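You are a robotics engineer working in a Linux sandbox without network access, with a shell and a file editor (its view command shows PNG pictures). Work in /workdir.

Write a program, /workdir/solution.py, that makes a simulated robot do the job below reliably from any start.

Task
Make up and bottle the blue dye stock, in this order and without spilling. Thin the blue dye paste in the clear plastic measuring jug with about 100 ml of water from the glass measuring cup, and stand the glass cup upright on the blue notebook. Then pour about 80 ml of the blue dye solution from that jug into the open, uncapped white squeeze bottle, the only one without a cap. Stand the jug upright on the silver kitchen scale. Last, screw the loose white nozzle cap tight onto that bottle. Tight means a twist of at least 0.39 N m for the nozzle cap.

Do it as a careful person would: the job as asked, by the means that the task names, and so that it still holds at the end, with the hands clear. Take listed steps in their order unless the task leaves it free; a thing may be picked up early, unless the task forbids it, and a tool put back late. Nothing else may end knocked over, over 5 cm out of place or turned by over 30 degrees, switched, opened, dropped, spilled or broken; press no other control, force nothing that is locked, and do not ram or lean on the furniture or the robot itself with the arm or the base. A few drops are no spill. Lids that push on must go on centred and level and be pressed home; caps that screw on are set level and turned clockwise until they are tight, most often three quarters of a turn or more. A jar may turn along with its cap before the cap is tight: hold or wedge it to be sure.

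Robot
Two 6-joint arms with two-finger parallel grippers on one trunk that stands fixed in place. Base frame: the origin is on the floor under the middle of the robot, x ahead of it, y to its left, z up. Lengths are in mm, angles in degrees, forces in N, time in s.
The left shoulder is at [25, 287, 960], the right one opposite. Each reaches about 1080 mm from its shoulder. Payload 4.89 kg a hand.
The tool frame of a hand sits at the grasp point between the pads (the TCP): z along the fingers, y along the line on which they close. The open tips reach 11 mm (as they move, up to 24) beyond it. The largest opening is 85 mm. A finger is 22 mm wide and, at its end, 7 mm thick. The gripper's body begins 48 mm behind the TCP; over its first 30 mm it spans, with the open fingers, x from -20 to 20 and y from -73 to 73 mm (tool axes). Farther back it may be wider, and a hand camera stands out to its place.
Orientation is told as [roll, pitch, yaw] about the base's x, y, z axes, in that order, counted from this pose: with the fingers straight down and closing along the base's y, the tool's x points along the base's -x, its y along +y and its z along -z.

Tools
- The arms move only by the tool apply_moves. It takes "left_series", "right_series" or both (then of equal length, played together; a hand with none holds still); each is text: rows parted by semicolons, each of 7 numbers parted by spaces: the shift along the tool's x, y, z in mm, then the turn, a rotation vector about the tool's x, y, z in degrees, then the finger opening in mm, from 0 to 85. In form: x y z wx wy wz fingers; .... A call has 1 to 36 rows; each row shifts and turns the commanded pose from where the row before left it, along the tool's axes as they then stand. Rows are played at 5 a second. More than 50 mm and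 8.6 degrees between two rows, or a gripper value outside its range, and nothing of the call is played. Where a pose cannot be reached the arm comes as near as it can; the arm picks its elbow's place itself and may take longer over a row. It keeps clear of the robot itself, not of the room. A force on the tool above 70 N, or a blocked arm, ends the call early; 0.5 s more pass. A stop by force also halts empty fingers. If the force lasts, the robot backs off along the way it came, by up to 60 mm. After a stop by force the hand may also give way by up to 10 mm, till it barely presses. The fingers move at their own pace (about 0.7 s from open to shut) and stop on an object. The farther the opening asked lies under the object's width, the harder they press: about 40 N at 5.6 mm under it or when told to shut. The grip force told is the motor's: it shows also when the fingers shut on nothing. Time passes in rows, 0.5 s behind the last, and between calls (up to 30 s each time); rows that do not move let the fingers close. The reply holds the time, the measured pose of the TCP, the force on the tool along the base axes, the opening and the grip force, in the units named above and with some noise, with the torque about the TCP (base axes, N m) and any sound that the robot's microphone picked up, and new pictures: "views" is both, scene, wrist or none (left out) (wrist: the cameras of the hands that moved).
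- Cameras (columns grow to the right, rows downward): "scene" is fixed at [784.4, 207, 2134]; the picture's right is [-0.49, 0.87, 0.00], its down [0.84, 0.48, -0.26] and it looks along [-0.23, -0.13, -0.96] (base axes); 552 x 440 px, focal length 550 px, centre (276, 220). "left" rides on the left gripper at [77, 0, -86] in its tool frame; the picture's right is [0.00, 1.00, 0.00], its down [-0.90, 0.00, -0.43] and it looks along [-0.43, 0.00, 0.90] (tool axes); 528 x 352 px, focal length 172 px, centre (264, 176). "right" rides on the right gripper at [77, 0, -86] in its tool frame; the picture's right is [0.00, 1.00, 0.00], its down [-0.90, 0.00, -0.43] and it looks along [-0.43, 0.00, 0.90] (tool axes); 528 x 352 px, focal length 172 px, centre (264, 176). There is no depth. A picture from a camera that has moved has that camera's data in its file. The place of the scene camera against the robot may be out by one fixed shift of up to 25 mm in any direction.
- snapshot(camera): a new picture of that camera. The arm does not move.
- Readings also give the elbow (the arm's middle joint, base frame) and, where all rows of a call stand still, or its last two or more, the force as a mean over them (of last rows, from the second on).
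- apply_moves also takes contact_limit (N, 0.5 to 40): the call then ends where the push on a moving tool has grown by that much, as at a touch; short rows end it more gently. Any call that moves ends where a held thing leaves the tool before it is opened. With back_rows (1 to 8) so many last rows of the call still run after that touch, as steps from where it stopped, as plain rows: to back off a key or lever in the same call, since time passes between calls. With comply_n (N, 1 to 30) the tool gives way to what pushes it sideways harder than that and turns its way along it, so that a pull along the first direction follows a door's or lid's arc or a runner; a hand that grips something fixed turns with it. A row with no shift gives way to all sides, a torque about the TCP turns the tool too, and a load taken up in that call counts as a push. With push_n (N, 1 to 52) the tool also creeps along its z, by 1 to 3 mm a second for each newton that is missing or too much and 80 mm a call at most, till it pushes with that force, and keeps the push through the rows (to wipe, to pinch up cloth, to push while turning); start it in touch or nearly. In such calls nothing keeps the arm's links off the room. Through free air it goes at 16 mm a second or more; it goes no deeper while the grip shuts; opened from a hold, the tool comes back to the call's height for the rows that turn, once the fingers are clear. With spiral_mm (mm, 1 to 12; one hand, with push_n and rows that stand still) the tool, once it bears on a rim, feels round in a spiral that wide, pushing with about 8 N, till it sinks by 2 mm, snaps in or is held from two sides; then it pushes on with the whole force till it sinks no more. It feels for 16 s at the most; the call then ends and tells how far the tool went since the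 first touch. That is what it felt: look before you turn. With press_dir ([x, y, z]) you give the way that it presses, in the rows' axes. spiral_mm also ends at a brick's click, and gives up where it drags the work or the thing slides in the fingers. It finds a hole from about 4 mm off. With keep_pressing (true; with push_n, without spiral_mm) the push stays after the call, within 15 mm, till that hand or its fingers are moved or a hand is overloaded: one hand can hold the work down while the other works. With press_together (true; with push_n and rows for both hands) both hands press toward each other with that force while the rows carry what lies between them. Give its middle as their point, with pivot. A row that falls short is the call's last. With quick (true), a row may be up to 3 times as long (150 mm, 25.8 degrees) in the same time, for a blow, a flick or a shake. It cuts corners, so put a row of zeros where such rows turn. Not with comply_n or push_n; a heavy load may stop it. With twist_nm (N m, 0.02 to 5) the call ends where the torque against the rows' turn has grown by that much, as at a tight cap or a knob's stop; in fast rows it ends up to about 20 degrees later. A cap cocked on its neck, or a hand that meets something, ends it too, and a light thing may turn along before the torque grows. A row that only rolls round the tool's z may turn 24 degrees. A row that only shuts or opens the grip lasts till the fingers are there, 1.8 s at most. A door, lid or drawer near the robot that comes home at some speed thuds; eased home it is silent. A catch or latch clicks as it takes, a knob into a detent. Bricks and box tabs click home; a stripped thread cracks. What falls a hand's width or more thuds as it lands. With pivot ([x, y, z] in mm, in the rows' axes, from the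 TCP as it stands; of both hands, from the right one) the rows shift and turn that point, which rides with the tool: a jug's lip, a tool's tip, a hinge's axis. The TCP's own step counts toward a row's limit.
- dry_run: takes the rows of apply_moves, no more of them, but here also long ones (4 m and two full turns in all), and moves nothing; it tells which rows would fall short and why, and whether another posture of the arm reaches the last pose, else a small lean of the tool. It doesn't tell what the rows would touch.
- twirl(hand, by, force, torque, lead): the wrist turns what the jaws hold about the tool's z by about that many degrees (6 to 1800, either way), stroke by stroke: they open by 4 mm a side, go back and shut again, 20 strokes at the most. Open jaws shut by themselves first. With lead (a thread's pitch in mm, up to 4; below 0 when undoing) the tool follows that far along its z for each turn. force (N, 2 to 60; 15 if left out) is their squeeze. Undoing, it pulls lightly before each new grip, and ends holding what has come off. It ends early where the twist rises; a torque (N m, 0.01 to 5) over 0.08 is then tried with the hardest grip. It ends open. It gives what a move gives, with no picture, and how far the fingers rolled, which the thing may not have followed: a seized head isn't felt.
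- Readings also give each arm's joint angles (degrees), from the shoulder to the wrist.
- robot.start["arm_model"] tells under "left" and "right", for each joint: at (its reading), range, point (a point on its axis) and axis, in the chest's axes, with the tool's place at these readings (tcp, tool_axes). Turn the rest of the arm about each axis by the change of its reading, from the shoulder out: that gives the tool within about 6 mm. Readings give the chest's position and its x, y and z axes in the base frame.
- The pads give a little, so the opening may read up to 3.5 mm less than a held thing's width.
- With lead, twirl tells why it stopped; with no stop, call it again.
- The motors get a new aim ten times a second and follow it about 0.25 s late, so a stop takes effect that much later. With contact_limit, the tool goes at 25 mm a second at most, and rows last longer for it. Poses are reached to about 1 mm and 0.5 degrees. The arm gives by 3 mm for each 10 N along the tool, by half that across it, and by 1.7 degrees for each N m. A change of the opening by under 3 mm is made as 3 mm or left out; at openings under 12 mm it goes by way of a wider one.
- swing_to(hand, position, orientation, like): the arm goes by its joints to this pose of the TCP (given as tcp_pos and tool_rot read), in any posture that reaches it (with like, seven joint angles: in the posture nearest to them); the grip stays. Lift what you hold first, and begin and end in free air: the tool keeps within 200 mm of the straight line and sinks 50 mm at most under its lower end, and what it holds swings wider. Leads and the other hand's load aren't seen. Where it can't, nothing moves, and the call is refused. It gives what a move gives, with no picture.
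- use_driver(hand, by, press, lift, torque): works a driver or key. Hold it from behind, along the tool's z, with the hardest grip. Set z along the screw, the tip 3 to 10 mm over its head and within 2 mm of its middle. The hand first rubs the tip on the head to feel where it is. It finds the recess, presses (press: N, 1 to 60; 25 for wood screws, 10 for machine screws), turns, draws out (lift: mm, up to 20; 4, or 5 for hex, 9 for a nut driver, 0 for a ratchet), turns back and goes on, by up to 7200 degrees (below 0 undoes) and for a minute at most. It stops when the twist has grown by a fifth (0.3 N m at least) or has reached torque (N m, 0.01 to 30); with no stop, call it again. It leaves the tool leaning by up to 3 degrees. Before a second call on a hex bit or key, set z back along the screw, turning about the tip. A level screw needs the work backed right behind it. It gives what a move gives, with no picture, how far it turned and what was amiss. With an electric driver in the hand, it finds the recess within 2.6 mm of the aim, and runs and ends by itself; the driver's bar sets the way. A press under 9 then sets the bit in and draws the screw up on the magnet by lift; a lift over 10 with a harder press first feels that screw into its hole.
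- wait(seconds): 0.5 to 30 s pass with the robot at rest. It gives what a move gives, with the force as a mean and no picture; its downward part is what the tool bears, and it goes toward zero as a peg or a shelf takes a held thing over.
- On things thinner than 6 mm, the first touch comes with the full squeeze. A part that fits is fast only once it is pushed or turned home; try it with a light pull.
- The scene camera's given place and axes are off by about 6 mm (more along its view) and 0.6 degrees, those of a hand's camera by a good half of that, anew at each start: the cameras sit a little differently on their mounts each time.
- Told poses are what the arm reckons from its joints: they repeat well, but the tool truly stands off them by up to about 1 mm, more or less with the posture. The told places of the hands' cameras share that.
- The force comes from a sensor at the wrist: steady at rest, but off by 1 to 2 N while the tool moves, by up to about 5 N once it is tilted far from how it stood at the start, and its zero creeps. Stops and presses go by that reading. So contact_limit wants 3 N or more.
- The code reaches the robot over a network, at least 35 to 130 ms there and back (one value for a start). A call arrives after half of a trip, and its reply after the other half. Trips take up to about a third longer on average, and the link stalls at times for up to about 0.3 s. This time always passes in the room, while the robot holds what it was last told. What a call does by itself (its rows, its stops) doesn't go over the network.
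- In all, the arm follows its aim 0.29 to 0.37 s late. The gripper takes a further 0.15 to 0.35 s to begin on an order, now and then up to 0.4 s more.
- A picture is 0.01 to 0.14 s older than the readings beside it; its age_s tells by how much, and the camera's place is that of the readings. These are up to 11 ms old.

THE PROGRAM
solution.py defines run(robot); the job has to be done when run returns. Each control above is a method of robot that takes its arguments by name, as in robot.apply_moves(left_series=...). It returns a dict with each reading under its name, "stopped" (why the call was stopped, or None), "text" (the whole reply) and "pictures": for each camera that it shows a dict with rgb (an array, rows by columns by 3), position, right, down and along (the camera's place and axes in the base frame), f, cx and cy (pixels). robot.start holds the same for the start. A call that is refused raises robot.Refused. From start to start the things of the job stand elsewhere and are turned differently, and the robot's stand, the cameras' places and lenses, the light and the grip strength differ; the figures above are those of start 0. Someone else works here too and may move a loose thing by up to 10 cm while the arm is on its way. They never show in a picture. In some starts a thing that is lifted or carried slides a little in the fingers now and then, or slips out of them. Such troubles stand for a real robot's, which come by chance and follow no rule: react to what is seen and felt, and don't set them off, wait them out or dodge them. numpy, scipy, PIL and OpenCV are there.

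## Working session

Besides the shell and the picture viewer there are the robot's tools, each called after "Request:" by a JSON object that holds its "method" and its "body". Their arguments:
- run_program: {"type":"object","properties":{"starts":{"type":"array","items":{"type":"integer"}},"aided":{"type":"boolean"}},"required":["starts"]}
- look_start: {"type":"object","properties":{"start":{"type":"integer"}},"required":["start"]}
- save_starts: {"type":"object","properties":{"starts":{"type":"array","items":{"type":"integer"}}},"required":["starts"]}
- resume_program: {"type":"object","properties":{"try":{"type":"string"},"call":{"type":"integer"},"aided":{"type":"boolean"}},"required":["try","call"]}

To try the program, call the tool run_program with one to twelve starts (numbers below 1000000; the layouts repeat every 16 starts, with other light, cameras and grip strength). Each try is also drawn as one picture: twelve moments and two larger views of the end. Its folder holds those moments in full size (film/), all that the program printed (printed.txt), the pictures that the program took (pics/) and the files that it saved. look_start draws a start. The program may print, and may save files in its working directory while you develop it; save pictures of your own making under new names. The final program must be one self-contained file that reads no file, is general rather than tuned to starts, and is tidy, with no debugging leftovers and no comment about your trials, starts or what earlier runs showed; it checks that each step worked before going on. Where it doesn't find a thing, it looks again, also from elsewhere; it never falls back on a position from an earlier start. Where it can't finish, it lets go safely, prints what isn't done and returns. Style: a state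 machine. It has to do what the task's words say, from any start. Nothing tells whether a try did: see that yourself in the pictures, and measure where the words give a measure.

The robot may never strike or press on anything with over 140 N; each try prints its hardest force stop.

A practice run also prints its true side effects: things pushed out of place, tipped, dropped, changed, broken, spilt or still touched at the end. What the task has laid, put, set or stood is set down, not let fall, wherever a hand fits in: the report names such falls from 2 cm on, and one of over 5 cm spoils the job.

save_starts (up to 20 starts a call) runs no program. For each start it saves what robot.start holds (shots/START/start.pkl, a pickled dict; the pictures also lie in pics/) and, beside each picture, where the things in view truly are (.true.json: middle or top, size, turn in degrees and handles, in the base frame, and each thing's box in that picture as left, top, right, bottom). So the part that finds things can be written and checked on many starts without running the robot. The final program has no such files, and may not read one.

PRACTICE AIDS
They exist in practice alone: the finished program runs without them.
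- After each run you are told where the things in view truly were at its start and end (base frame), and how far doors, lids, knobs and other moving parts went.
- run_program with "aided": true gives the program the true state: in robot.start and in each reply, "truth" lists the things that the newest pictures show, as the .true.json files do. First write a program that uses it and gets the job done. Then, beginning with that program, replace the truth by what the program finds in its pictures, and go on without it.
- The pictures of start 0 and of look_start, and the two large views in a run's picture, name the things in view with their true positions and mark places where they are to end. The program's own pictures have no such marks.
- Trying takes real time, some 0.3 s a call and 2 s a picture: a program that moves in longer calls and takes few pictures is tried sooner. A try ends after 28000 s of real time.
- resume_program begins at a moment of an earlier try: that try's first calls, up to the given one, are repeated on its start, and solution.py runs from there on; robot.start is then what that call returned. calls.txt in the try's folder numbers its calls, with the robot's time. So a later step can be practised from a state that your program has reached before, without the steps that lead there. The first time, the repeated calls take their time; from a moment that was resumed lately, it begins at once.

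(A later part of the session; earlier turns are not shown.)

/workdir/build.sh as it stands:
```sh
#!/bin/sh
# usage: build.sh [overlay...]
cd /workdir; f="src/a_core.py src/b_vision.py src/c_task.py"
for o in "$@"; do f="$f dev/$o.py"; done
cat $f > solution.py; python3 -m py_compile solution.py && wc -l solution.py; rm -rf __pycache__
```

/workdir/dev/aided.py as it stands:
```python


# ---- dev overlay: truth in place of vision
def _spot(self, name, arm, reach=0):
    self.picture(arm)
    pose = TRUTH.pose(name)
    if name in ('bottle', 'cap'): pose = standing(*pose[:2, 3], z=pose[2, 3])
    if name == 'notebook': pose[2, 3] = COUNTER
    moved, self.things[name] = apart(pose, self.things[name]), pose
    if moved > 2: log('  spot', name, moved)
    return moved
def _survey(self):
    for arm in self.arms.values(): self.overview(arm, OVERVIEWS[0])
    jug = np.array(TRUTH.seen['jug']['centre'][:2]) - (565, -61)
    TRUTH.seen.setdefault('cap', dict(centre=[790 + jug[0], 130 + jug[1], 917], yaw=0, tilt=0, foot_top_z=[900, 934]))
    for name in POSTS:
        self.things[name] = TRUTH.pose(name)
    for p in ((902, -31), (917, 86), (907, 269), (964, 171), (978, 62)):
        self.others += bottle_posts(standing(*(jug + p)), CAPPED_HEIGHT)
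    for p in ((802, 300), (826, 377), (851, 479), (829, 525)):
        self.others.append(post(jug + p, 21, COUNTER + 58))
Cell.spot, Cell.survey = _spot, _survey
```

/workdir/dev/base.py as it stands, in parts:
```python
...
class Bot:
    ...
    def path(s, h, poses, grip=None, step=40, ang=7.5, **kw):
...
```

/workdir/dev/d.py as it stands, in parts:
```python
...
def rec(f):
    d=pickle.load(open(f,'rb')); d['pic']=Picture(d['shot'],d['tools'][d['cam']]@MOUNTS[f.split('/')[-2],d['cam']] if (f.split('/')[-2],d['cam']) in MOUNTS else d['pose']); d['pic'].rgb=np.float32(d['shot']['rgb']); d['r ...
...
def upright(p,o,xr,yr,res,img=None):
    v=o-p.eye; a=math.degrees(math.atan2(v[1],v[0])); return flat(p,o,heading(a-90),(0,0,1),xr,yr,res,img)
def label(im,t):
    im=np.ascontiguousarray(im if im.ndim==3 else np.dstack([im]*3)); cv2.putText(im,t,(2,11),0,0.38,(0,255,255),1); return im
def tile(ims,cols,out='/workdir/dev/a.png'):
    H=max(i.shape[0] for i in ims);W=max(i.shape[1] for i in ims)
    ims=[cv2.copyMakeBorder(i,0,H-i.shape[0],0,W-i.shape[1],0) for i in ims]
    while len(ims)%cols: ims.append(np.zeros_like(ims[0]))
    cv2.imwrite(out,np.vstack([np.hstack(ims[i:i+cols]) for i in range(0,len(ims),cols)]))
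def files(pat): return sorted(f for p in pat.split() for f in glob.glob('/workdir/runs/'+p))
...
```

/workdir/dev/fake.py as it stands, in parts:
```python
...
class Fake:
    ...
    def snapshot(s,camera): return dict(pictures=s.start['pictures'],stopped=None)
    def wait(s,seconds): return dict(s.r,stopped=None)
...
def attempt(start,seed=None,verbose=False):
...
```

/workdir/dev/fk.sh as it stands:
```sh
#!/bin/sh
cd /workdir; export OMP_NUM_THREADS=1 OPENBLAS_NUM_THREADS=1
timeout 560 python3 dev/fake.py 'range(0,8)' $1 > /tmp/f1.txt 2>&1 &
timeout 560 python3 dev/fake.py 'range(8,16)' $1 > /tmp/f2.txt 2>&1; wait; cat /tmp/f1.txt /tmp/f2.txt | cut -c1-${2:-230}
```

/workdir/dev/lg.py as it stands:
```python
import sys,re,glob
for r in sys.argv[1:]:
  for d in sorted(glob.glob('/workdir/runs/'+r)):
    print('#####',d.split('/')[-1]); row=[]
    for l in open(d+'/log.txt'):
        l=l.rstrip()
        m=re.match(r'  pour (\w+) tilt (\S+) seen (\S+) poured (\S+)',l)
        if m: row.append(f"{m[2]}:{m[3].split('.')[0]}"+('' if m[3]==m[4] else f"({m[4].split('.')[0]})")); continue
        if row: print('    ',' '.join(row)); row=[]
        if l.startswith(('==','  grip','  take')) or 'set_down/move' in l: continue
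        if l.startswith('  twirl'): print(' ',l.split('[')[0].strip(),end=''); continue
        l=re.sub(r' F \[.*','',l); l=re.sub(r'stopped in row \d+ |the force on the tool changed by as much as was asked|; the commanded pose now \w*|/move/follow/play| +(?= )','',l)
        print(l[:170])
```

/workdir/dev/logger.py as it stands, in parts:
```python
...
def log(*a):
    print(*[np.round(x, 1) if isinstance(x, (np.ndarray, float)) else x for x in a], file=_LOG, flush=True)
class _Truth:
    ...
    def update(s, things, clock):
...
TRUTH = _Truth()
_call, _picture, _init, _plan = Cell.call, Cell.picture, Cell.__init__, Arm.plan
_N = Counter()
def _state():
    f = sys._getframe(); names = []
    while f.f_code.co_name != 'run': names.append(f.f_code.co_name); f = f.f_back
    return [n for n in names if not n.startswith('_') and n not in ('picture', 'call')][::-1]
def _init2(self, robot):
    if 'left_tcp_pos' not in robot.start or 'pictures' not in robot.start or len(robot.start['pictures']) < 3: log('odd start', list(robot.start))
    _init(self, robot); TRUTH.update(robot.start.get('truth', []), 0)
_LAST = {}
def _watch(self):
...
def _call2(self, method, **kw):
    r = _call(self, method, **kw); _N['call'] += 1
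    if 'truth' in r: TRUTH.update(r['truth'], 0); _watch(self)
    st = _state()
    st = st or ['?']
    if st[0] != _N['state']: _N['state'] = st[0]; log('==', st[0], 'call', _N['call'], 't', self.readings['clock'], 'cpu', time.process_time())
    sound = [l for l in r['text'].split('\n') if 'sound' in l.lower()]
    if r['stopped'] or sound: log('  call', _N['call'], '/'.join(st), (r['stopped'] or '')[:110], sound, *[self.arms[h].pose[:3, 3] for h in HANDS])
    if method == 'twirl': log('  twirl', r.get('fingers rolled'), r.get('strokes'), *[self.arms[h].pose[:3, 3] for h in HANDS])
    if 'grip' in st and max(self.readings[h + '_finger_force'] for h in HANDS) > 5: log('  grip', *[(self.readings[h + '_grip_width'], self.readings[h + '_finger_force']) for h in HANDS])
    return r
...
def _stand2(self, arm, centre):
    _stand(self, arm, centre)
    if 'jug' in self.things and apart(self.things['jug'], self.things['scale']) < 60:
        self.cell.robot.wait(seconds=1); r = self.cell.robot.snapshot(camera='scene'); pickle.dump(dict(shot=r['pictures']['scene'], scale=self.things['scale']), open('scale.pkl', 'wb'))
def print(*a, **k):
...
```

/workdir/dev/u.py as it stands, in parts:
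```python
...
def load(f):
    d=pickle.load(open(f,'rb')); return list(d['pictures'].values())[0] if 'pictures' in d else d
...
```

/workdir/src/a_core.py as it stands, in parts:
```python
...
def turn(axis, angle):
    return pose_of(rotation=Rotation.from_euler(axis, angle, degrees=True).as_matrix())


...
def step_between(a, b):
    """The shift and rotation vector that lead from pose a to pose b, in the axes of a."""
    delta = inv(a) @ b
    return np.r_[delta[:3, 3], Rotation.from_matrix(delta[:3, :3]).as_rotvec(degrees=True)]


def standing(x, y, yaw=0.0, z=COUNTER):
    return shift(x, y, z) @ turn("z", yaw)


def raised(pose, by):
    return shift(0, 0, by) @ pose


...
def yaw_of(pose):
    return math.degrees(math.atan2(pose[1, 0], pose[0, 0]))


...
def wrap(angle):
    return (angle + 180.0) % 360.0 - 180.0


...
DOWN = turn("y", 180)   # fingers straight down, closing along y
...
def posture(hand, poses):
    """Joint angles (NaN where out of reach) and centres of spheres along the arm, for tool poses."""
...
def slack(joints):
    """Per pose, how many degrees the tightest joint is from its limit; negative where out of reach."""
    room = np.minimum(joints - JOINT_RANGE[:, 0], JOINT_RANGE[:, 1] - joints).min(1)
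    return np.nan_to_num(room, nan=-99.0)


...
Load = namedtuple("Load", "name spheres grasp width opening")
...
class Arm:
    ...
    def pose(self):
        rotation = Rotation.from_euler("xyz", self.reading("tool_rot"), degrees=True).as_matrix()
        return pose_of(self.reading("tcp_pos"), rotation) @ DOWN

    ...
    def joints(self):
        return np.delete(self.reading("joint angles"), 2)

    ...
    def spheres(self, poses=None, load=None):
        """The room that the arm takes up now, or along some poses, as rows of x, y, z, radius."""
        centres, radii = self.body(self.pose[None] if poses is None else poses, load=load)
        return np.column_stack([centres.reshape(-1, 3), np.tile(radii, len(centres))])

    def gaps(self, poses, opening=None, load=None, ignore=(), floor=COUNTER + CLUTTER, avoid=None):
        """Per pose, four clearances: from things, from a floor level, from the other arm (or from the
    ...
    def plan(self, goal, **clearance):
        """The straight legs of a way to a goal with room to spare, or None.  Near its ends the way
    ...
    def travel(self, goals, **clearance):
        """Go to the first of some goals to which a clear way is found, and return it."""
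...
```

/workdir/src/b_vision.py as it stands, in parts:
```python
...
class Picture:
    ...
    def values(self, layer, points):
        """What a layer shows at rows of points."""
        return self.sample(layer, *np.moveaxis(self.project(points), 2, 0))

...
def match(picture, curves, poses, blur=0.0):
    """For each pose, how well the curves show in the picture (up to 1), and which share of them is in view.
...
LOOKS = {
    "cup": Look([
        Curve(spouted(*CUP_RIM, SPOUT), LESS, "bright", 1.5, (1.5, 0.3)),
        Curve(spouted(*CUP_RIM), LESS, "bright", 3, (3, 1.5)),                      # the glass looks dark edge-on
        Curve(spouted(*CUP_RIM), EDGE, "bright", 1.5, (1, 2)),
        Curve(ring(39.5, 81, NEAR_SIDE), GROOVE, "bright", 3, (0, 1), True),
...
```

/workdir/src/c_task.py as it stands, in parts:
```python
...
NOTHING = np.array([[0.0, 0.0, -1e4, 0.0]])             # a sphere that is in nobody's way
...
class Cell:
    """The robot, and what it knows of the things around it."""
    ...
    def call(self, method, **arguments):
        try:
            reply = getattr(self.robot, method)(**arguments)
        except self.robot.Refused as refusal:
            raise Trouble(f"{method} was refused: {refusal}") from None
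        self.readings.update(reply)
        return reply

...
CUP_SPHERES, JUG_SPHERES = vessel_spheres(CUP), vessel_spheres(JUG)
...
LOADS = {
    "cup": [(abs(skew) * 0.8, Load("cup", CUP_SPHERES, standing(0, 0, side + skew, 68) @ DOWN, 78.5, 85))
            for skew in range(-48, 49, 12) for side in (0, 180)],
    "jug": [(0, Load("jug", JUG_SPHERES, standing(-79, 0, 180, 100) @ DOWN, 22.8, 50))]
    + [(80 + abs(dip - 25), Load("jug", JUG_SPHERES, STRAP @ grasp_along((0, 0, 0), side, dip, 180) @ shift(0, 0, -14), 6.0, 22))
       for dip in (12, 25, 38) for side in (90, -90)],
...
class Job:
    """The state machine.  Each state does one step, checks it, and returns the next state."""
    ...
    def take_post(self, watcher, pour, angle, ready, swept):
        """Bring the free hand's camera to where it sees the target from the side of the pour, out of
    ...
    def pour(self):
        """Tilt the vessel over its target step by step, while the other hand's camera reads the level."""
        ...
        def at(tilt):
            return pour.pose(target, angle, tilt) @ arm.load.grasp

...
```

```bash
cd /workdir && export OMP_NUM_THREADS=1 OPENBLAS_NUM_THREADS=1 && cat > /tmp/dbg.py <<'E'
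import sys; sys.argv=['x']; sys.path.insert(0,'/workdir/dev')
import fake; from fake import *
_pc=Job.pour_costs; seen=set()
def pc(self,arm,load,pour):
    a,c=_pc(self,arm,load,pour)
    if pour.target=='bottle' and (arm.hand,id(load.grasp)) not in seen:
        seen.add((arm.hand,id(load.grasp)))
        ok=np.isfinite(c)
        if ok.any():
            i=np.argmin(c); P=np.array([raised(pour.pose(self.things['bottle'],a[i],pour.tilts[0]-4),25)@load.grasp]+[pour.pose(self.things['bottle'],a[i],t)@load.grasp for t in pour.tilts])
            k=[j for j,(_,l) in enumerate(LOADS['jug']) if l.grasp is load.grasp]
            sys.stderr.write(f"{arm.hand} {k} {dict(zip(a[ok].tolist(),c[ok].round().tolist()))}\n")
            if k==[0]: sys.stderr.write(str(np.c_[posture(arm.hand,P)[0],arm.gaps(P,load=load,ignore=('jug','bottle'),avoid=NOTHING)].round())+'\n')
    return a,c
Job.pour_costs=pc
np.set_printoptions(suppress=True,linewidth=200)
for s in (3,4,2,6): seen.clear(); attempt(s)
E
python3 /tmp/dbg.py 2>&1 | cut -c1-220
```

```text
right [0] {-180: 17.0, -170: 9.0, -160: 3.0, -150: 0.0, -140: 0.0, -130: 2.0, -120: 8.0, -110: 11.0, -100: 15.0, -90: 22.0, -80: 34.0, 170: 29.0}
[[  37.   nan   nan   nan   95.    5.   70.   95.  415. 7277.]
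 [  37.   54.   27.  127.   95.    5.   58.   75.  415.   44.]
 [  38.   46.   46.  149.   97.    4.   71.   92.  415.   45.]
 [  38.   43.   57.  167.   98.    3.   82.  108.  415.   45.]
 [  39.   42.   66.  184.   99.    2.   96.  125.  415.   45.]]
right [2] {-180: 7.0, -170: 25.0, 100: 19.0, 110: 0.0, 120: 0.0, 130: 0.0, 140: 0.0, 150: 0.0, 160: 0.0, 170: 0.0}
right [4] {-180: 0.0, -170: 0.0, -160: 13.0, 110: 28.0, 120: 3.0, 130: 0.0, 140: 0.0, 150: 0.0, 160: 0.0, 170: 0.0}
right [5] {-110: 15.0, -100: 12.0, -90: 12.0, -80: 11.0, -70: 7.0, -60: 0.0, -50: 0.0, -40: 5.0, -30: 28.0}
right [6] {-180: 0.0, -170: 0.0, -160: 0.0, -150: 22.0, 120: 59.0, 130: 9.0, 140: 0.0, 150: 0.0, 160: 0.0, 170: 0.0}
3 None None None rows 1042 calls 103 cpu 7.9 [ l cup 12][ r jug 0]pour: no clear way to the bottle | pour: no clear way to the bottle | pour: no clear way to the bottle | [ r jug 0]pour: no clear way to the bottle | pour
right [0] {-180: 14.0, -170: 5.0, -160: 1.0, -150: 0.0, -140: 0.0, -130: 0.0, -120: 0.0, -110: 3.0, -100: 9.0, -90: 22.0, 170: 21.0}
[[  29.   nan   nan   nan   89.   -1.   56.   95.  415. 7289.]
 [  29.   54.   28.  128.   89.   -1.   55.   75.  415.   44.]
 [  29.   46.   47.  150.   89.   -1.   61.   92.  415.   44.]
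 [  29.   42.   59.  168.   89.   -0.   70.  108.  415.   44.]
 [  29.   41.   67.  185.   89.   -0.   76.  125.  415.   44.]]
right [2] {-180: 28.0, 90: 23.0, 100: 2.0, 110: 0.0, 120: 0.0, 130: 0.0, 140: 0.0, 150: 0.0, 160: 0.0, 170: 5.0}
right [4] {-180: 3.0, -170: 12.0, 100: 53.0, 110: 8.0, 120: 0.0, 130: 0.0, 140: 0.0, 150: 0.0, 160: 0.0, 170: 1.0}
right [6] {-180: 3.0, -170: 0.0, -160: 13.0, 110: 82.0, 120: 13.0, 130: 0.0, 140: 0.0, 150: 0.0, 160: 0.0, 170: 1.0}
left [0] {-180: 3.0, -170: 0.0, -160: 6.0, -150: 16.0, -140: 81.0, 70: 16.0, 80: 30.0, 100: 33.0, 110: 18.0, 120: 0.0, 130: 0.0, 140: 0.0, 150: 0.0, 160: 0.0, 170: 1.0}
[[ 15.  34.  57. 130. 106.  19.  32.  95. 415.  45.]
 [ 16.  32.  64. 140. 108.  18.  36.  75. 415.  45.]
 [ 18.  30.  74. 157. 113.  16.  49.  92. 415.  45.]
 [ 19.  29.  80. 173. 117.  12.  60. 108. 415.  43.]
 [ 21.  30.  85. 190. 120.   8.  69. 125. 415.  40.]]
left [1] {-160: 19.0, -150: 1.0, -140: 0.0, -130: 0.0, -120: 0.0, -110: 0.0, -100: 0.0, -90: 0.0, -80: 15.0}
left [3] {-180: 25.0, -170: 7.0, -160: 0.0, -150: 0.0, -140: 0.0, -130: 0.0, -120: 0.0, -110: 0.0, -100: 0.0, -90: 20.0}
left [5] {-180: 3.0, -170: 0.0, -160: 0.0, -150: 0.0, -140: 0.0, -130: 0.0, -120: 0.0, -110: 4.0, -100: 35.0, 170: 15.0}
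4 None None None rows 1009 calls 102 cpu 8.3 [ l cup 8][ r jug 0]pour: no clear way to the bottle | pour: no clear way to the bottle | pour: no clear way to the bottle | [ r jug 0]pour: no clear way to the bottle | pour:
right [2] {90: 58.0, 100: 9.0, 110: 0.0, 120: 0.0, 130: 0.0, 140: 7.0, 150: 23.0}
right [4] {100: 85.0, 110: 14.0, 120: 0.0, 130: 0.0, 140: 7.0, 150: 23.0}
right [6] {120: 19.0, 130: 0.0, 140: 7.0, 150: 23.0}
left [0] {-150: 69.0, -140: 38.0, 70: 9.0, 80: 24.0, 110: 25.0, 120: 7.0, 130: 0.0, 140: 7.0, 150: 23.0}
[[  8.  28.  65. 127.  63. -34.  46.  95. 415.  43.]
 [  7.  27.  72. 136.  60. -33.  45.  75. 415.  43.]
 [  3.  24.  82. 152.  52. -30.  45.  92. 415.  43.]
 [  0.  23.  89. 168.  46. -25.  48. 108. 415.  43.]
 [ -2.  24.  94. 187.  39. -16.  52. 125. 415.  42.]]
left [1] {-150: 79.0, -140: 19.0, -130: 4.0, -120: 0.0, -110: 0.0, -100: 0.0, -90: 0.0, -80: 7.0, -70: 58.0}
left [3] {-150: 69.0, -140: 19.0, -130: 4.0, -120: 0.0, -110: 0.0, -100: 0.0, -90: 13.0, -80: 86.0}
left [5] {-150: 69.0, -140: 19.0, -130: 4.0, -120: 0.0, -110: 0.0, -100: 18.0}
2 None None None rows 1166 calls 114 cpu 11.3 [ l cup 8][ r jug 4][ l cap 17]done
right [2] {90: 22.0, 100: 2.0, 110: 0.0, 120: 0.0, 130: 0.0, 140: 0.0, 150: 0.0, 160: 0.0, 170: 28.0}
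right [4] {100: 50.0, 110: 8.0, 120: 0.0, 130: 0.0, 140: 0.0, 150: 0.0, 160: 0.0, 170: 0.0}
right [6] {-180: 5.0, 110: 79.0, 120: 13.0, 130: 0.0, 140: 0.0, 150: 0.0, 160: 0.0, 170: 0.0}
left [0] {-180: 0.0, -170: 0.0, -160: 3.0, -150: 13.0, -140: 39.0, 80: 27.0, 110: 21.0, 120: 2.0, 130: 0.0, 140: 0.0, 150: 0.0, 160: 0.0, 170: 0.0}
[[ 12.  38.  51. 130.  98.   9.  39.  95. 415.  45.]
 [ 12.  36.  59. 140.  99.   8.  42.  75. 415.  45.]
 [ 13.  32.  70. 159. 101.   7.  55.  92. 415.  45.]
 [ 14.  30.  78. 175. 103.   5.  68. 108. 415.  45.]
 [ 14.  30.  84. 191. 104.   3.  79. 125. 415.  45.]]
left [1] {-160: 32.0, -150: 4.0, -140: 0.0, -130: 0.0, -120: 0.0, -110: 0.0, -100: 0.0, -90: 0.0, -80: 8.0, -70: 60.0}
left [3] {-180: 28.0, -170: 10.0, -160: 0.0, -150: 0.0, -140: 0.0, -130: 0.0, -120: 0.0, -110: 0.0, -100: 0.0, -90: 14.0, -80: 88.0}
left [5] {-180: 0.0, -170: 0.0, -160: 0.0, -150: 0.0, -140: 0.0, -130: 0.0, -120: 0.0, -110: 0.0, -100: 19.0, 170: 19.0}
6 None None None rows 1215 calls 121 cpu 14.1 [ l cup 2][ r jug 4][ l cap 33]done
```

```bash
cd /workdir && cat > dev/ed.py <<'E'
class Ed:
    def __init__(s,f): s.f='/workdir/'+f; s.s=open(s.f).read()
    def __enter__(s): return s
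    def __call__(s,a,b):
        assert s.s.count(a)==1,(a,s.s.count(a)); s.s=s.s.replace(a,b)
    def cut(s,a,b,new):
        i=s.s.index(a); j=s.s.index(b,i); s.s=s.s[:i]+new+s.s[j:]
    def __exit__(s,t,*a):
        if t is None: open(s.f,'w').write(s.s)
E
python3 - <<'E'
import sys; sys.path.insert(0,'/workdir/dev')
from ed import Ed
with Ed('src/a_core.py') as e:
    e("""        room = slack(posture(self.hand, poses)[0])
        gap = np.full(len(poses), -1.0)
""","""        joints = posture(self.hand, poses)[0]
        room, gap = slack(joints), np.full(len(poses), -1.0)
""")
    e("""        for miss in self.misses:
""","""        cost += np.fmax(0, 42 - joints[:, 2])       # a nearly straight elbow leaves little reach in hand
        for miss in self.misses:
""")
with Ed('src/c_task.py') as e:
    e('''[(0, Load("jug", JUG_SPHERES, standing(-79, 0, 180, 100) @ DOWN, 22.8, 50))]''','''[(abs(lean), Load("jug", JUG_SPHERES, standing(-79, 0, 180, 100) @ turn("y", lean) @ DOWN, 22.8, 50))
            for lean in (0, -10, 10, -20, 20)]''')
    e('''    def yield_at(self''','''    def stages(self, target, angle):
        """The vessel as it waits above the mouth, and then at ever larger tilts."""
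        return np.array([raised(self.pose(target, angle, self.tilts[0] - 3), 20)]
                        + [self.pose(target, angle, tilt) for tilt in self.tilts])

    def yield_at(self''')
    e('''        poses = np.array([pour.pose(target, angle, tilt) @ load.grasp for angle in angles for tilt in pour.tilts])
''','''        poses = np.concatenate([pour.stages(target, angle) for angle in angles]) @ load.grasp
''')
    e(".reshape(len(angles), len(pour.tilts), 6)",".reshape(len(angles), -1, 6)")
    e('''            ready = raised(at(tilt - 4), 25)
            if arm.plan(ready, avoid=NOTHING) is not None:''','''            stages = pour.stages(target, angle) @ arm.load.grasp
            if arm.plan(stages[0], avoid=NOTHING) is not None:''')
    e("self.take_post(watcher, pour, angle, ready, arm.spheres(np.array([ready] + [at(t) for t in pour.tilts])))","self.take_post(watcher, pour, angle, stages)")
    e("        arm.travel([ready])\n","        arm.travel(stages[:1])\n")
    e("def take_post(self, watcher, pour, angle, ready, swept):","def take_post(self, watcher, pour, angle, stages):")
    e("        offs = list(itertools.product((90,","        swept = worker.spheres(stages)\n        offs = list(itertools.product((90,")
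    e("if worker.plan(ready, avoid","if worker.plan(stages[0], avoid")
    e("(46, 57, 67, 77)","(48, 58, 68, 77)")
E
time sh dev/fk.sh
```

```text
0 None None None rows 1233 calls 119 cpu 13.8 [ l cup 12][ r jug 0][ l cap 65]done
1 None None None rows 1085 calls 110 cpu 12.0 [ l cup 8][ r jug 0][ l cap 3]done
2 None None None rows 1109 calls 110 cpu 14.5 [ l cup 8][ r jug 3][ l cap 17]done
3 None None None rows 1178 calls 112 cpu 10.1 [ l cup 12][ r jug 1][ l cap 81]done
4 None None None rows 1135 calls 112 cpu 13.0 [ l cup 8][ r jug 1][ l cap 8]done
5 None None None rows 1119 calls 111 cpu 12.2 [ l cup 8][ r jug 1][ l cap 42]done
6 None None None rows 1187 calls 116 cpu 11.9 [ l cup 2][ r jug 3][ l cap 33]done
7 None None None rows 1187 calls 117 cpu 16.6 [ l cup 8][ r jug 0][ l cap 33]done
8 None None None rows 1194 calls 113 cpu 13.1 [ l cup 6][ r jug 0][ l cap 65]done
9 None None None rows 1119 calls 112 cpu 13.7 [ l cup 8][ r jug 1][ l cap 9]done
10 None None None rows 1097 calls 110 cpu 12.5 [ l cup 8][ r jug 0][ l cap 23]done
11 None None None rows 1167 calls 114 cpu 12.3 [ l cup 8][ r jug 1][ l cap 28]done
12 None None None rows 1165 calls 112 cpu 12.0 [ l cup 4][ r jug 1][ l cap 114]done
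13 None None None rows 1134 calls 111 cpu 11.7 [ l cup 8][ r jug 1][ l cap 2]done
14 None None None rows 1118 calls 111 cpu 9.7 [ l cup 8][ r jug 0][ l cap 112]done
15 None None None rows 1130 calls 112 cpu 10.8 [ l cup 8][ r jug 0][ l cap 30]done
real	1m45.763s
user	3m19.957s
sys	0m1.405s
```

```bash
cd /workdir && python3 - <<'E'
import sys; sys.path.insert(0,'/workdir/dev')
from ed import Ed
with Ed('dev/logger.py') as e:
    e.cut("def _init2","_LAST = {}","def _init2(self, robot):\n    _init(self, robot); TRUTH.update(robot.start.get('truth', []), 0)\n")
    e("    if 'truth' in r: TRUTH.update","    if 'truth' in r and r.get('pictures'): TRUTH.update")
    e("self.cell.robot.wait(seconds=1); r = self.cell.robot.snapshot(camera='scene');","self.cell.call('wait', seconds=1); r = self.cell.call('snapshot', camera='scene');")
    e("    if r['stopped'] or sound:","    if r['stopped'] or sound or 'out of reach' in r['text']:")
    e("(r['stopped'] or '')[:110], sound,","(r['stopped'] or '')[:110], sound, [l for l in r['text'].split('\\n') if 'out of reach' in l],")
    e.s+='''
_search, _sightings, _slipped, _choose = Cell.search, sightings, slipped, Job.choose
_S = []
def sightings(*a, **k):
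    _S[:] = _sightings(*a, **k); return list(_S)
def _search2(self, name, pictures, spots, belief=None):
    r = _search(self, name, pictures, spots, belief); err = ''
    if r is not None and name in TRUTH.seen:
        T = TRUTH.pose(name); err = np.r_[(r - T)[:2, 3], wrap(yaw_of(r) - yaw_of(T)) * bool(LOOKS[name].yaws)]
    log('  see', _N['pic'], '/'.join(_state()[:-1]), name, 'NONE' if r is None else '', ' '.join('%.2f' % s for s, p in _S), 'err', err, '' if name in TRUTH.fresh else 'stale')
    return r
def slipped(picture, name, tool, grasp):
    g, s = _slipped(picture, name, tool, grasp)
    if g is not grasp or s < 0.4 or name == 'cap': log('  gauge', _N['pic'], name, '%.2f' % s, step_between(grasp, g))
    return g, s
def _dump(job, tag):
    c = job.cell
    S = dict(steps=len(job.steps), pours=[(p.base, p.stock, p.poured) for p in (job.water, job.dye)], turner=job.turner and job.turner.hand, truth=TRUTH.seen,
             cell={k: getattr(c, k) for k in ('things', 'origins', 'capped', 'mounts')}, arms={h: (a.order, a.spread, a.load and tuple(a.load)) for h, a in c.arms.items()})
    pickle.dump(S, open(f"state_{_N['call']:03d}_{tag}.pk", 'wb'))
def _restore(job, path):
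    S = pickle.load(open(path, 'rb')); c = job.cell; job.steps = job.steps[len(job.steps) - S['steps']:]; TRUTH.seen.update(S['truth']); TRUTH.__dict__.pop('off', 0)
    TRUTH.off = np.array(S['cell']['origins'].get('jug', S['cell']['things'].get('jug'))[:2, 3]) - (550, -70)
    for p, v in zip((job.water, job.dye), S['pours']): p.base, p.stock, p.poured = v
    for k, v in S['cell'].items(): setattr(c, k, v)
    for h, (o, s, l) in S['arms'].items(): a = c.arms[h]; a.order, a.spread, a.load = o, s, l and Load(*l); c.finger_views[h] = [None] * 8
    job.turner = S['turner'] and c.arms[S['turner']]; _N['call'] = int(path.split('state_')[1][:3]); c.call('wait', seconds=0.5)
def choose(self):
    r = _choose(self); _dump(self, r.__name__); return r
Cell.search, Job.choose = _search2, choose
'''
with Ed('dev/lg.py') as e:
    e("        if l.startswith(('==',","""        m=re.match(r'  see (\\d+) (\\S+) (\\w+) (NONE)? ?([-\\d. ]+) err ?(.*)',l)
        if m and not os.environ.get('V'):
            sc=[float(x) for x in m[5].split()]; er=[float(x) for x in re.findall(r'-?[\\d.]+',m[6])]
            far='survey' in m[2] or m[3] in('notebook','scale')
            if not m[4] and sc[0]>LEAST[m[3]]+0.08 and ('stale' in l or not er or (max(map(abs,er[:2]))<(6 if far else 4 if 'confirm' in m[2] else 2.2) and (m[3]=='notebook' or abs(er[2])<5))): continue
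        if l.startswith(('==',""")
    e("import sys,re,glob","import sys,re,glob,os\nLEAST=dict(cup=.35,jug=.4,bottle=.3,cap=.3,notebook=.5,scale=.4)")
E
rm dev/aided.py; ./build.sh logger
```

```text
1578 solution.py
```

Request:
{"method": "run_program", "body": {"starts": [0,3,6,13], "aided": true}}

```text
start 0: the program ran to its end; ended at 499 s after 230 calls; force stops 0; side effects: none; picture: runs/017_start0/film.png
truly, at the start (base frame, mm): glass measuring cup middle [675.0, 285.0, 943.0], turned -177.0 degrees; plastic measuring jug middle [565.0, -61.0, 956.0], turned -149.0 degrees; notebook middle [606.0, 467.0, 906.0], turned 51.0 degrees; squeeze bottle middle [718.0, 93.0, 981.0], turned -86.0 degrees; kitchen scale pan top [648.0, -360.0, 918.0], turned -90.0 degrees
truly, at the end (base frame, mm): glass measuring cup middle [602.0, 455.0, 956.0], turned 58.0 degrees; plastic measuring jug middle [650.0, -382.0, 974.0], turned 90.0 degrees; notebook middle [606.0, 467.0, 906.0], turned 51.0 degrees; squeeze bottle middle [718.0, 94.0, 981.0], turned -85.0 degrees; kitchen scale pan top [648.0, -360.0, 918.0], turned -90.0 degrees; kitchen scale tare button middle [544.0, -415.0, 919.0], slid to -0.0 (shut 0.0, open 2.0); kitchen scale middle [630.0, -360.0, 909.0], turned -90.0 degrees; blue-handled spoon middle [562.0, 155.0, 906.0], turned 73.0 degrees
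truly, parts that move: upper box flap turns from -30 (shut) to 168 (open) degrees: 0 at the start, 0 to 0 on the way, 0 at the end; near side box flap turns from -178 (shut) to 20 (open) degrees: 0 at the start, 0 to 0 on the way, 0 at the end; kitchen scale tare button slides from 0 (shut) to 2 (open) mm: -0 at the start, -0 to -0 on the way, -0 at the end; dial turns from 0 (shut) to 355 (open) degrees: 0 at the start, 0 to 0 on the way, 0 at the end; spoon ring turns from -40 (shut) to 40 (open) degrees: -0 at the start, -0.1 to -0 on the way, -0.1 at the end; eighth-teaspoon measure turns from -70 (shut) to 70 (open) degrees: -0 at the start, -0 to -0 on the way, -0 at the end; propping box flap turns from -200 (shut) to 0 (open) degrees: 0 at the start, 0 to 0 on the way, 0 at the end; far side box flap turns from -20 (shut) to 185 (open) degrees: -0 at the start, -0 to -0 on the way, -0 at the end
done

start 3: the program ran to its end; ended at 503 s after 236 calls; force stops 0; side effects: none; picture: runs/017_start3/film.png
truly, at the start (base frame, mm): glass measuring cup middle [781.0, 150.0, 943.0], turned 99.0 degrees; plastic measuring jug middle [665.0, -161.0, 956.0], turned -149.0 degrees; notebook middle [696.0, 361.0, 906.0], turned 1.0 degrees; squeeze bottle middle [668.0, 205.0, 981.0], turned -137.0 degrees; kitchen scale pan top [748.0, -460.0, 918.0], turned -90.0 degrees
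truly, at the end (base frame, mm): glass measuring cup middle [696.0, 374.0, 956.0], turned -61.0 degrees; plastic measuring jug middle [749.0, -479.0, 974.0], turned 75.0 degrees; notebook middle [696.0, 361.0, 906.0], turned 1.0 degrees; squeeze bottle middle [669.0, 205.0, 981.0], turned -136.0 degrees; kitchen scale pan top [748.0, -460.0, 918.0], turned -90.0 degrees; nozzle cap middle [669.0, 205.0, 1068.0], turned 44.0 degrees; kitchen scale tare button middle [644.0, -515.0, 919.0], slid to -0.0 (shut 0.0, open 2.0)
truly, parts that move: upper box flap turns from -30 (shut) to 168 (open) degrees: 0 at the start, 0 to 0 on the way, 0 at the end; far side box flap turns from -20 (shut) to 185 (open) degrees: -0 at the start, -0 to -0 on the way, -0 at the end; kitchen scale tare button slides from 0 (shut) to 2 (open) mm: -0 at the start, -0 to -0 on the way, -0 at the end; eighth-teaspoon measure turns from -70 (shut) to 70 (open) degrees: -0 at the start, -0 to -0 on the way, -0 at the end; near side box flap turns from -178 (shut) to 20 (open) degrees: 0 at the start, 0 to 0 on the way, 0 at the end; spoon ring turns from -40 (shut) to 40 (open) degrees: -0 at the start, -0.1 to -0 on the way, -0.1 at the end; dial turns from 0 (shut) to 355 (open) degrees: 0 at the start, 0 to 0 on the way, 0 at the end; top tool chest drawer slides from 0 (shut) to 475 (open) mm: 0 at the start, 0 to 0 on the way, 0 at the end
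done

start 6: the program ran to its end; ended at 524 s after 232 calls; force stops 0; side effects: none; picture: runs/017_start6/film.png
truly, at the start (base frame, mm): glass measuring cup middle [781.0, 231.0, 943.0], turned -11.0 degrees; plastic measuring jug middle [665.0, -61.0, 956.0], turned -149.0 degrees; notebook middle [726.0, 422.0, 906.0], turned 60.0 degrees; squeeze bottle middle [790.0, 142.0, 981.0], turned 85.0 degrees; kitchen scale pan top [748.0, -360.0, 918.0], turned -90.0 degrees
truly, at the end (base frame, mm): glass measuring cup middle [738.0, 417.0, 956.0], turned 131.0 degrees; plastic measuring jug middle [750.0, -378.0, 974.0], turned 90.0 degrees; notebook middle [726.0, 422.0, 906.0], turned 60.0 degrees; squeeze bottle middle [790.0, 141.0, 981.0], turned 85.0 degrees; kitchen scale pan top [748.0, -360.0, 918.0], turned -90.0 degrees; kitchen scale tare button middle [644.0, -415.0, 919.0], slid to -0.0 (shut 0.0, open 2.0)
truly, parts that move: upper box flap turns from -30 (shut) to 168 (open) degrees: 0 at the start, 0 to 0 on the way, 0 at the end; near side box flap turns from -178 (shut) to 20 (open) degrees: 0 at the start, 0 to 0 on the way, 0 at the end; eighth-teaspoon measure turns from -70 (shut) to 70 (open) degrees: -0 at the start, -0 to -0 on the way, -0 at the end; kitchen scale tare button slides from 0 (shut) to 2 (open) mm: -0 at the start, -0 to -0 on the way, -0 at the end; spoon ring turns from -40 (shut) to 40 (open) degrees: -0 at the start, -0.1 to -0 on the way, -0.1 at the end; far side box flap turns from -20 (shut) to 185 (open) degrees: -0 at the start, -0 to -0 on the way, -0 at the end; propping box flap turns from -200 (shut) to 0 (open) degrees: 0 at the start, 0 to 0 on the way, 0 at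 the end; dial turns from 0 (shut) to 355 (open) degrees: 0 at the start, 0 to 0 on the way, 0 at the end
stand: the scale is not where it was seen
done

start 13: the program ran to its end; ended at 561 s after 247 calls; force stops 0; side effects: none; picture: runs/017_start13/film.png
truly, at the start (base frame, mm): glass measuring cup middle [746.0, 287.0, 943.0], turned -2.0 degrees; plastic measuring jug middle [615.0, -111.0, 956.0], turned -149.0 degrees; notebook middle [703.0, 460.0, 906.0], turned -168.0 degrees; squeeze bottle middle [769.0, 96.0, 981.0], turned -114.0 degrees; kitchen scale pan top [698.0, -410.0, 918.0], turned -90.0 degrees
truly, at the end (base frame, mm): glass measuring cup middle [695.0, 444.0, 956.0], turned 60.0 degrees; plastic measuring jug middle [693.0, -425.0, 974.0], turned 75.0 degrees; notebook middle [703.0, 460.0, 906.0], turned -168.0 degrees; squeeze bottle middle [770.0, 96.0, 981.0], turned -114.0 degrees; kitchen scale pan top [698.0, -410.0, 918.0], turned -90.0 degrees; kitchen scale tare button middle [594.0, -465.0, 919.0], slid to -0.0 (shut 0.0, open 2.0); kitchen scale middle [680.0, -410.0, 909.0], turned -90.0 degrees
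truly, parts that move: upper box flap turns from -30 (shut) to 168 (open) degrees: 0 at the start, 0 to 0 on the way, 0 at the end; kitchen scale tare button slides from 0 (shut) to 2 (open) mm: -0 at the start, -0 to -0 on the way, -0 at the end; eighth-teaspoon measure turns from -70 (shut) to 70 (open) degrees: -0 at the start, -0 to -0 on the way, -0 at the end; spoon ring turns from -40 (shut) to 40 (open) degrees: -0 at the start, -0.1 to -0 on the way, -0.1 at the end; near side box flap turns from -178 (shut) to 20 (open) degrees: 0 at the start, 0 to 0 on the way, 0 at the end; far side box flap turns from -20 (shut) to 185 (open) degrees: -0 at the start, -0 to -0 on the way, -0 at the end; dial turns from 0 (shut) to 355 (open) degrees: 0 at the start, 0 to 0 on the way, 0 at the end
pour: the jug is not where it was seen
stand: the scale is not where it was seen
done
```

```bash
cd /workdir && python3 dev/lg.py '017*'; grep "^end" runs/017*/log.txt
```

```text
##### 017_start0
 see 11 pour/confirm jug 0.59 0.21 err [ 0.6 -2.2 -6.8]
 gauge 15 cup 0.57 [ 1.6 0. -1.2 0.4 1.8 -1. ]
 HELD call 38 cup err [-1.9 -0.6 1.6 1.5] tilt 29.5 z 1017.2 w 78.5
     29.5:-7(0)
 gauge 17 cup 0.55 [ 0.6 0.4 -1.4 0.1 1.9 2.1]
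 HELD call 42 cup err [-3.6 -0.4 3.4 3.6] tilt 36.4 z 1018.3 w 78.5
     36.4:0 42.5:12 47.9:42
 gauge 23 cup 0.51 [-2.2 -0.3 2.8 -1. -3.2 0.2]
 HELD call 54 cup err [-0. 0.5 -0.5 0.5] tilt 52.5 z 1030.4 w 78.5
     52.6:57 56.9:76 60.4:89
 gauge 29 cup 0.37 [ 0. 0. 0. 0. -0. 0.]
     62.1:92 63.4:97 64.1:97 64.8:100
 gauge 37 cup 0.52 [ 2.2 0.1 -2.5 0.6 1.7 0.5]
 HELD call 83 cup err [-2.8 0.1 2.3 1.8] tilt 21.2 z 1007.3 w 78.5
 gauge 40 cup 0.48 [-1.1 -0.1 1.6 0.6 -0.4 -1. ]
 see 42 stand/inspect cup 0.53 0.29 err [-1.6 8.4 25.4]
     56.0:0 58.9:0 61.0:0 63.3:0(45) 65.8:0(67) 67.0:0(76) 67.5:0(79)
 gauge 73 cap 0.57 [-0. 0. 0. 0. 0. -0.]
 gauge 77 cap 0.59 [-0. 0. 0. 0. 0. -0.]
 gauge 78 cap 0.58 [-0. 0. 0. 0. 0. -0.]
 gauge 79 cap 0.58 [-0. 0. 0. 0. 0. -0.]
 call 203 seat_cap (left hand):  [] [] [ 718.1 92.7 1079.5] [717.2 94. 970.5]
 gauge 80 cap 0.54 [-0. 0. 0. 0. 0. -0.]
  twirl 140.0 2  twirl 140.0 2  twirl 140.0 2 call 222 tighten_cap the twist at the wrist rose to the torque asked for [] [] [ 716.7 93. 1075.9] [717.2 94. 970.4]
  twirl 17.0 2PRINT done
end cpu 60.5 calls 230 pics 80
##### 017_start13
 gauge 9 cup 0.54 [-1.6 -0.7 1.3 1. 1.2 -0.9]
 HELD call 26 cup err [ 0.1 -2.7 -2.5 -1.7] tilt 1.7 z 966.9 w 78.7
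 see 11 pour/confirm jug 0.61 0.17 err [ 2. -1.1 -42.5]
PRINT pour: the jug is not where it was seen
 HELD call 37 cup err [-1. -1.6 -2.8 1. ] tilt 19.0 z 1042.7 w 78.7
 gauge 16 cup 0.57 [ 1.8 0.2 -3.9 -0.7 -0.5 -0.5]
 HELD call 41 cup err [-3.4 -0.8 0.2 0.3] tilt 21.7 z 1019.1 w 78.7
     29.5:0 36.4:-2(0)
 gauge 21 cup 0.61 [ 0.6 0.1 0. 0.8 1.9 -0.3]
     42.5:17
 gauge 23 cup 0.58 [-1.2 0.9 0.6 0.2 -1.7 0.1]
     47.9:37 52.6:252(59) 56.9:81
 HELD call 68 cup err [-1.1 0.2 -0.4 -0.2] tilt 59.2 z 1036.8 w 78.7
     59.7:86 61.8:97 62.5:97 63.2:100
 gauge 40 cup 0.57 [ 1.1 -0.9 -0.6 -1. 2.2 -0.4]
 HELD call 94 cup err [-3.3 -1.2 0.9 0.8] tilt 0.2 z 925.1 w 78.7
 see 42 stand/inspect cup 0.62 0.61 err [ 0.1 2.9 -4.4]
     56.0:0 58.9:0
 gauge 55 jug 0.66 [ 0.3 -0.5 -2.2 0.2 -0.6 0.1]
     61.0:0 63.3:0(45) 65.9:0(67) 67.1:0(76) 67.5:0(79)
 HELD call 154 jug err [ 1. 0.2 2.8 -0.1] tilt 48.1 z 1081.4 w 22.7
 see 67 stand/scout/confirm scale NONE 0.34 0.19 err
PRINT stand: the scale is not where it was seen
 see 70 stand/scout/confirm scale NONE 0.32 0.20 err
 see 74 fetch/inspect cap 0.57 0.15 err [0.9 2.8 0. ]
 gauge 76 cap 0.58 [ 0. 0. 0. -0. 0. -0.]
 HELD call 202 cap err [-2.5 -1. -0.1 0.5] tilt 0.5 z 1081.1 w 38.1
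 gauge 80 cap 0.63 [ 0. 0. 0. -0. 0. -0.]
 gauge 81 cap 0.65 [ 0. 0. 0. -0. 0. -0.]
 gauge 82 cap 0.64 [ 0. 0. 0. -0. 0. -0.]
 call 211 seat_cap (left hand):  [] [] [ 768.2 97.4 1084.6] [769.4 95.7 970. ]
 gauge 83 cap 0.52 [-1.6 -1.6 -3.6 -0.1 4.1 -0.1]
  twirl 140.0 2  twirl 140.0 2  twirl 140.0 2  twirl 140.0 2  twirl 140.0 2 call 239 tighten_cap the twist at the wrist rose to the torque asked for [] [] [ 768.3 97.6 1076. ] [769.5 95.6 970.1]
  twirl 17.0 2PRINT done
end cpu 69.8 calls 247 pics 83
##### 017_start3
 see 6 survey cup 0.42 0.30 0.29 0.29 err [-0. -0.3 -2.9]
 see 6 survey cap 0.36 0.29 0.27 0.25 err [ 2.9 -0.6 0. ] stale
 gauge 9 cup 0.53 [-1. 0.2 -1.7 -0.6 -0.1 -0.1]
 HELD call 34 cup err [-0.4 3.7 -1.7 0. ] tilt 19.0 z 1042.9 w 78.4
     29.5:-7(0) 36.4:14 42.5:4(14) 47.9:27 52.6:42 56.9:63
 gauge 27 cup 0.55 [ 0.7 -0.4 -1.7 0.5 0.9 -0.1]
     61.5:79 64.9:89 66.8:95 67.7:95 68.6:100
 HELD call 90 cup err [-0.6 4. 0. 4.6] tilt 0.4 z 1056.9 w 78.4
 gauge 40 cup 0.51 [ 1. -0.3 -1.6 0. 2.2 -0.2]
 HELD call 95 cup err [-2.4 3. 1.2 3.6] tilt 0.4 z 925.7 w 78.4
 see 46 pour/inspect bottle 0.52 0.16 err [ 0.1 -2.4 0. ]
 HELD call 120 jug err [ 1.7 -2.4 -0.2 -0.1] tilt 45.1 z 1063.5 w 22.8
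     56.0:0 58.8:9 60.9:16 63.2:43 65.8:60 67.6:74 68.2:79
 see 67 stand/scout/confirm scale 0.41 0.21 err [ 1.6 -7.8 -1.9]
 HELD call 163 jug err [-0.4 0.6 -4.7 3.8] tilt 0.2 z 947.7 w 22.8
 gauge 68 jug 0.63 [-0.8 0.2 -3. 0.1 2.9 -0.2]
 HELD call 165 jug err [1. 0.5 1. 1.8] tilt 0.2 z 930.0 w 22.8
 gauge 73 cap 0.64 [ 0. 0. 0. -0. 0. -0.]
 gauge 77 cap 0.61 [ 0. 0. 0. -0. 0. -0.]
 gauge 78 cap 0.59 [ 0. 0. 0. -0. 0. -0.]
 gauge 79 cap 0.61 [ 0. 0. 0. -0. 0. -0.]
 call 209 seat_cap (left hand):  [] [] [ 674.6 204.8 1087. ] [669.8 203.5 970.2]
 gauge 80 cap 0.57 [-0.1 0. -3. -0.8 0.4 -0.3]
  twirl 140.0 2  twirl 140.0 2  twirl 140.0 2 call 228 tighten_cap the twist at the wrist rose to the torque asked for [] [] [ 668.8 204.2 1075.5] [669.9 203.5 970.2]
  twirl 19.0 2PRINT done
end cpu 68.8 calls 236 pics 80
##### 017_start6
 see 6 survey cup 0.41 0.30 0.29 0.24 err [ 0.4 -1.8 -2.1]
 gauge 9 cup 0.48 [-1.7 -0.4 -0.7 -0.3 -0.4 0.3]
 see 11 pour/confirm jug 0.43 0.36 err [-1.1 -1.3 1.4]
     29.5:2 36.4:2 42.5:4 47.9:24 52.6:49 56.9:75 60.6:85
 gauge 29 cup 0.53 [ 0.2 0.6 0.4 0.4 1.1 -1.2]
     62.9:98
 gauge 34 cup 0.44 [ 1.3 -0.7 -0.8 0.3 1.1 -0.7]
 HELD call 108 jug err [-2. -0.7 -4.3 3.1] tilt 44.9 z 1063.6 w 22.8
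 gauge 44 jug 0.65 [ 0.5 0.2 -3.5 -0.1 2. 0.2]
 HELD call 112 jug err [ 1.3 -1.1 1.5 0.7] tilt 48.3 z 1049.6 w 22.8
 HELD call 115 jug err [ 1.9 -0.9 -1.9 3.1] tilt 55.9 z 1064.7 w 22.8
     56.0:0
 gauge 47 jug 0.66 [-2.4 0.1 -1.2 -0.1 1.7 -0.4]
 HELD call 119 jug err [ 1.3 -0.8 1.6 1. ] tilt 59.0 z 1070.5 w 22.8
     59.0:10 61.1:19 63.4:41 66.0:60 67.8:71 68.7:76 69.2:0(80)
 see 63 stand/scout/confirm scale NONE 0.40 0.23 err
PRINT stand: the scale is not where it was seen
 see 66 stand/scout/confirm scale 0.47 0.23 err [-1.4 -4.3 -0.1]
 gauge 72 cap 0.68 [ 0. -0. 0. -0. -0. -0.]
 gauge 76 cap 0.66 [ 0. -0. 0. -0. -0. -0.]
 gauge 77 cap 0.68 [ 0. -0. 0. -0. -0. -0.]
 gauge 78 cap 0.69 [ 0. -0. 0. -0. -0. -0.]
 call 205 seat_cap (left hand):  [] [] [ 790. 144.2 1080.4] [789.5 140.6 969.4]
 gauge 79 cap 0.67 [ 0. -0. 0. -0. -0. -0.]
  twirl 140.0 2  twirl 140.0 2  twirl 140.0 2 call 224 tighten_cap the twist at the wrist rose to the torque asked for [] [] [ 790. 141.2 1076. ] [789.5 140.6 969.4]
  twirl 18.0 2PRINT done
end cpu 70.5 calls 232 pics 79
runs/017_start0/log.txt:end cpu 60.5 calls 230 pics 80
runs/017_start13/log.txt:end cpu 69.8 calls 247 pics 83
runs/017_start3/log.txt:end cpu 68.8 calls 236 pics 80
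runs/017_start6/log.txt:end cpu 70.5 calls 232 pics 79
```

View /workdir/runs/017_start3/film.png

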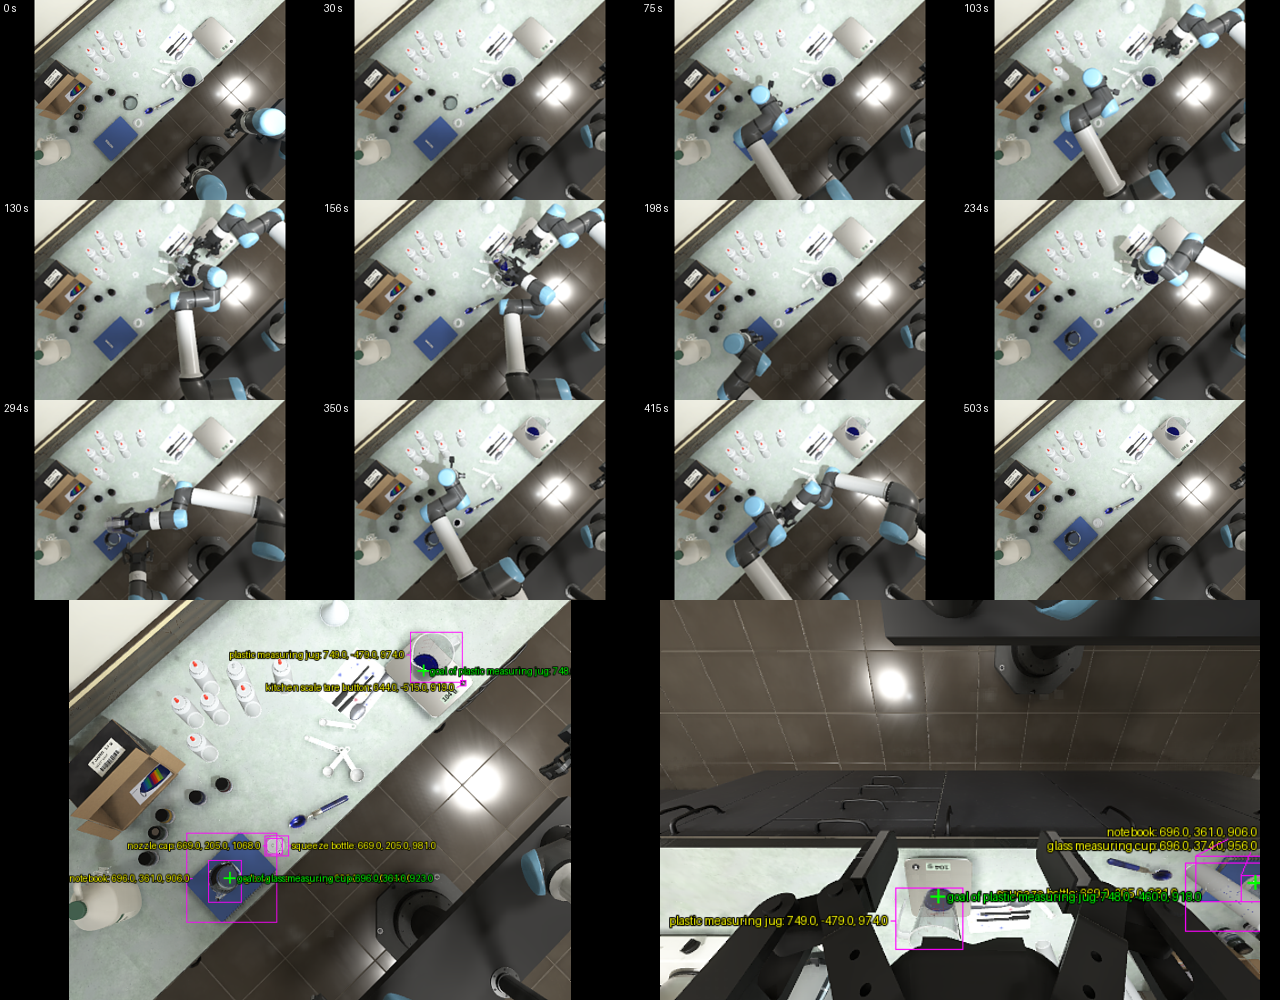

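```bash
cd /workdir && export OMP_NUM_THREADS=1 OPENBLAS_NUM_THREADS=1 && cat > dev/lv.py <<'E'
import sys; sys.path.insert(0,'/workdir/dev')
from d import *
def levels(run,name):
    for f in sorted(glob.glob(run+'/*_pour.pkl')):
        d=rec(f); L=[l[0] for l in d['loads'].values() if l]
        if L==[{'jug':'cup','bottle':'jug'}[name]]: yield d,d['things'][name]
if __name__=='__main__':
    name=sys.argv[2]; ims=[]; n=int(sys.argv[3]) if len(sys.argv)>3 else 8
    for r in files(sys.argv[1]):
        L=list(levels(r,name)); row=[]
        for d,T in L:
            p=d['pic']; im=upright(p,T[:3,3],(-45,45),(-25,195),0.6) if name=='bottle' else upright(p,T[:3,3],(-60,60),(-45,115),0.7)
            row.append(label(im,d['tag']+' %.0f'%(jug_content if name=='jug' else bottle_content)(p,T)))
        if row: ims+=[row[i] for i in np.linspace(0,len(row)-1,n).round().astype(int)]
    tile(ims,int(sys.argv[4]) if len(sys.argv)>4 else n)
E
python3 dev/lv.py '017*' bottle 5 10
```

```text
(no output)
```

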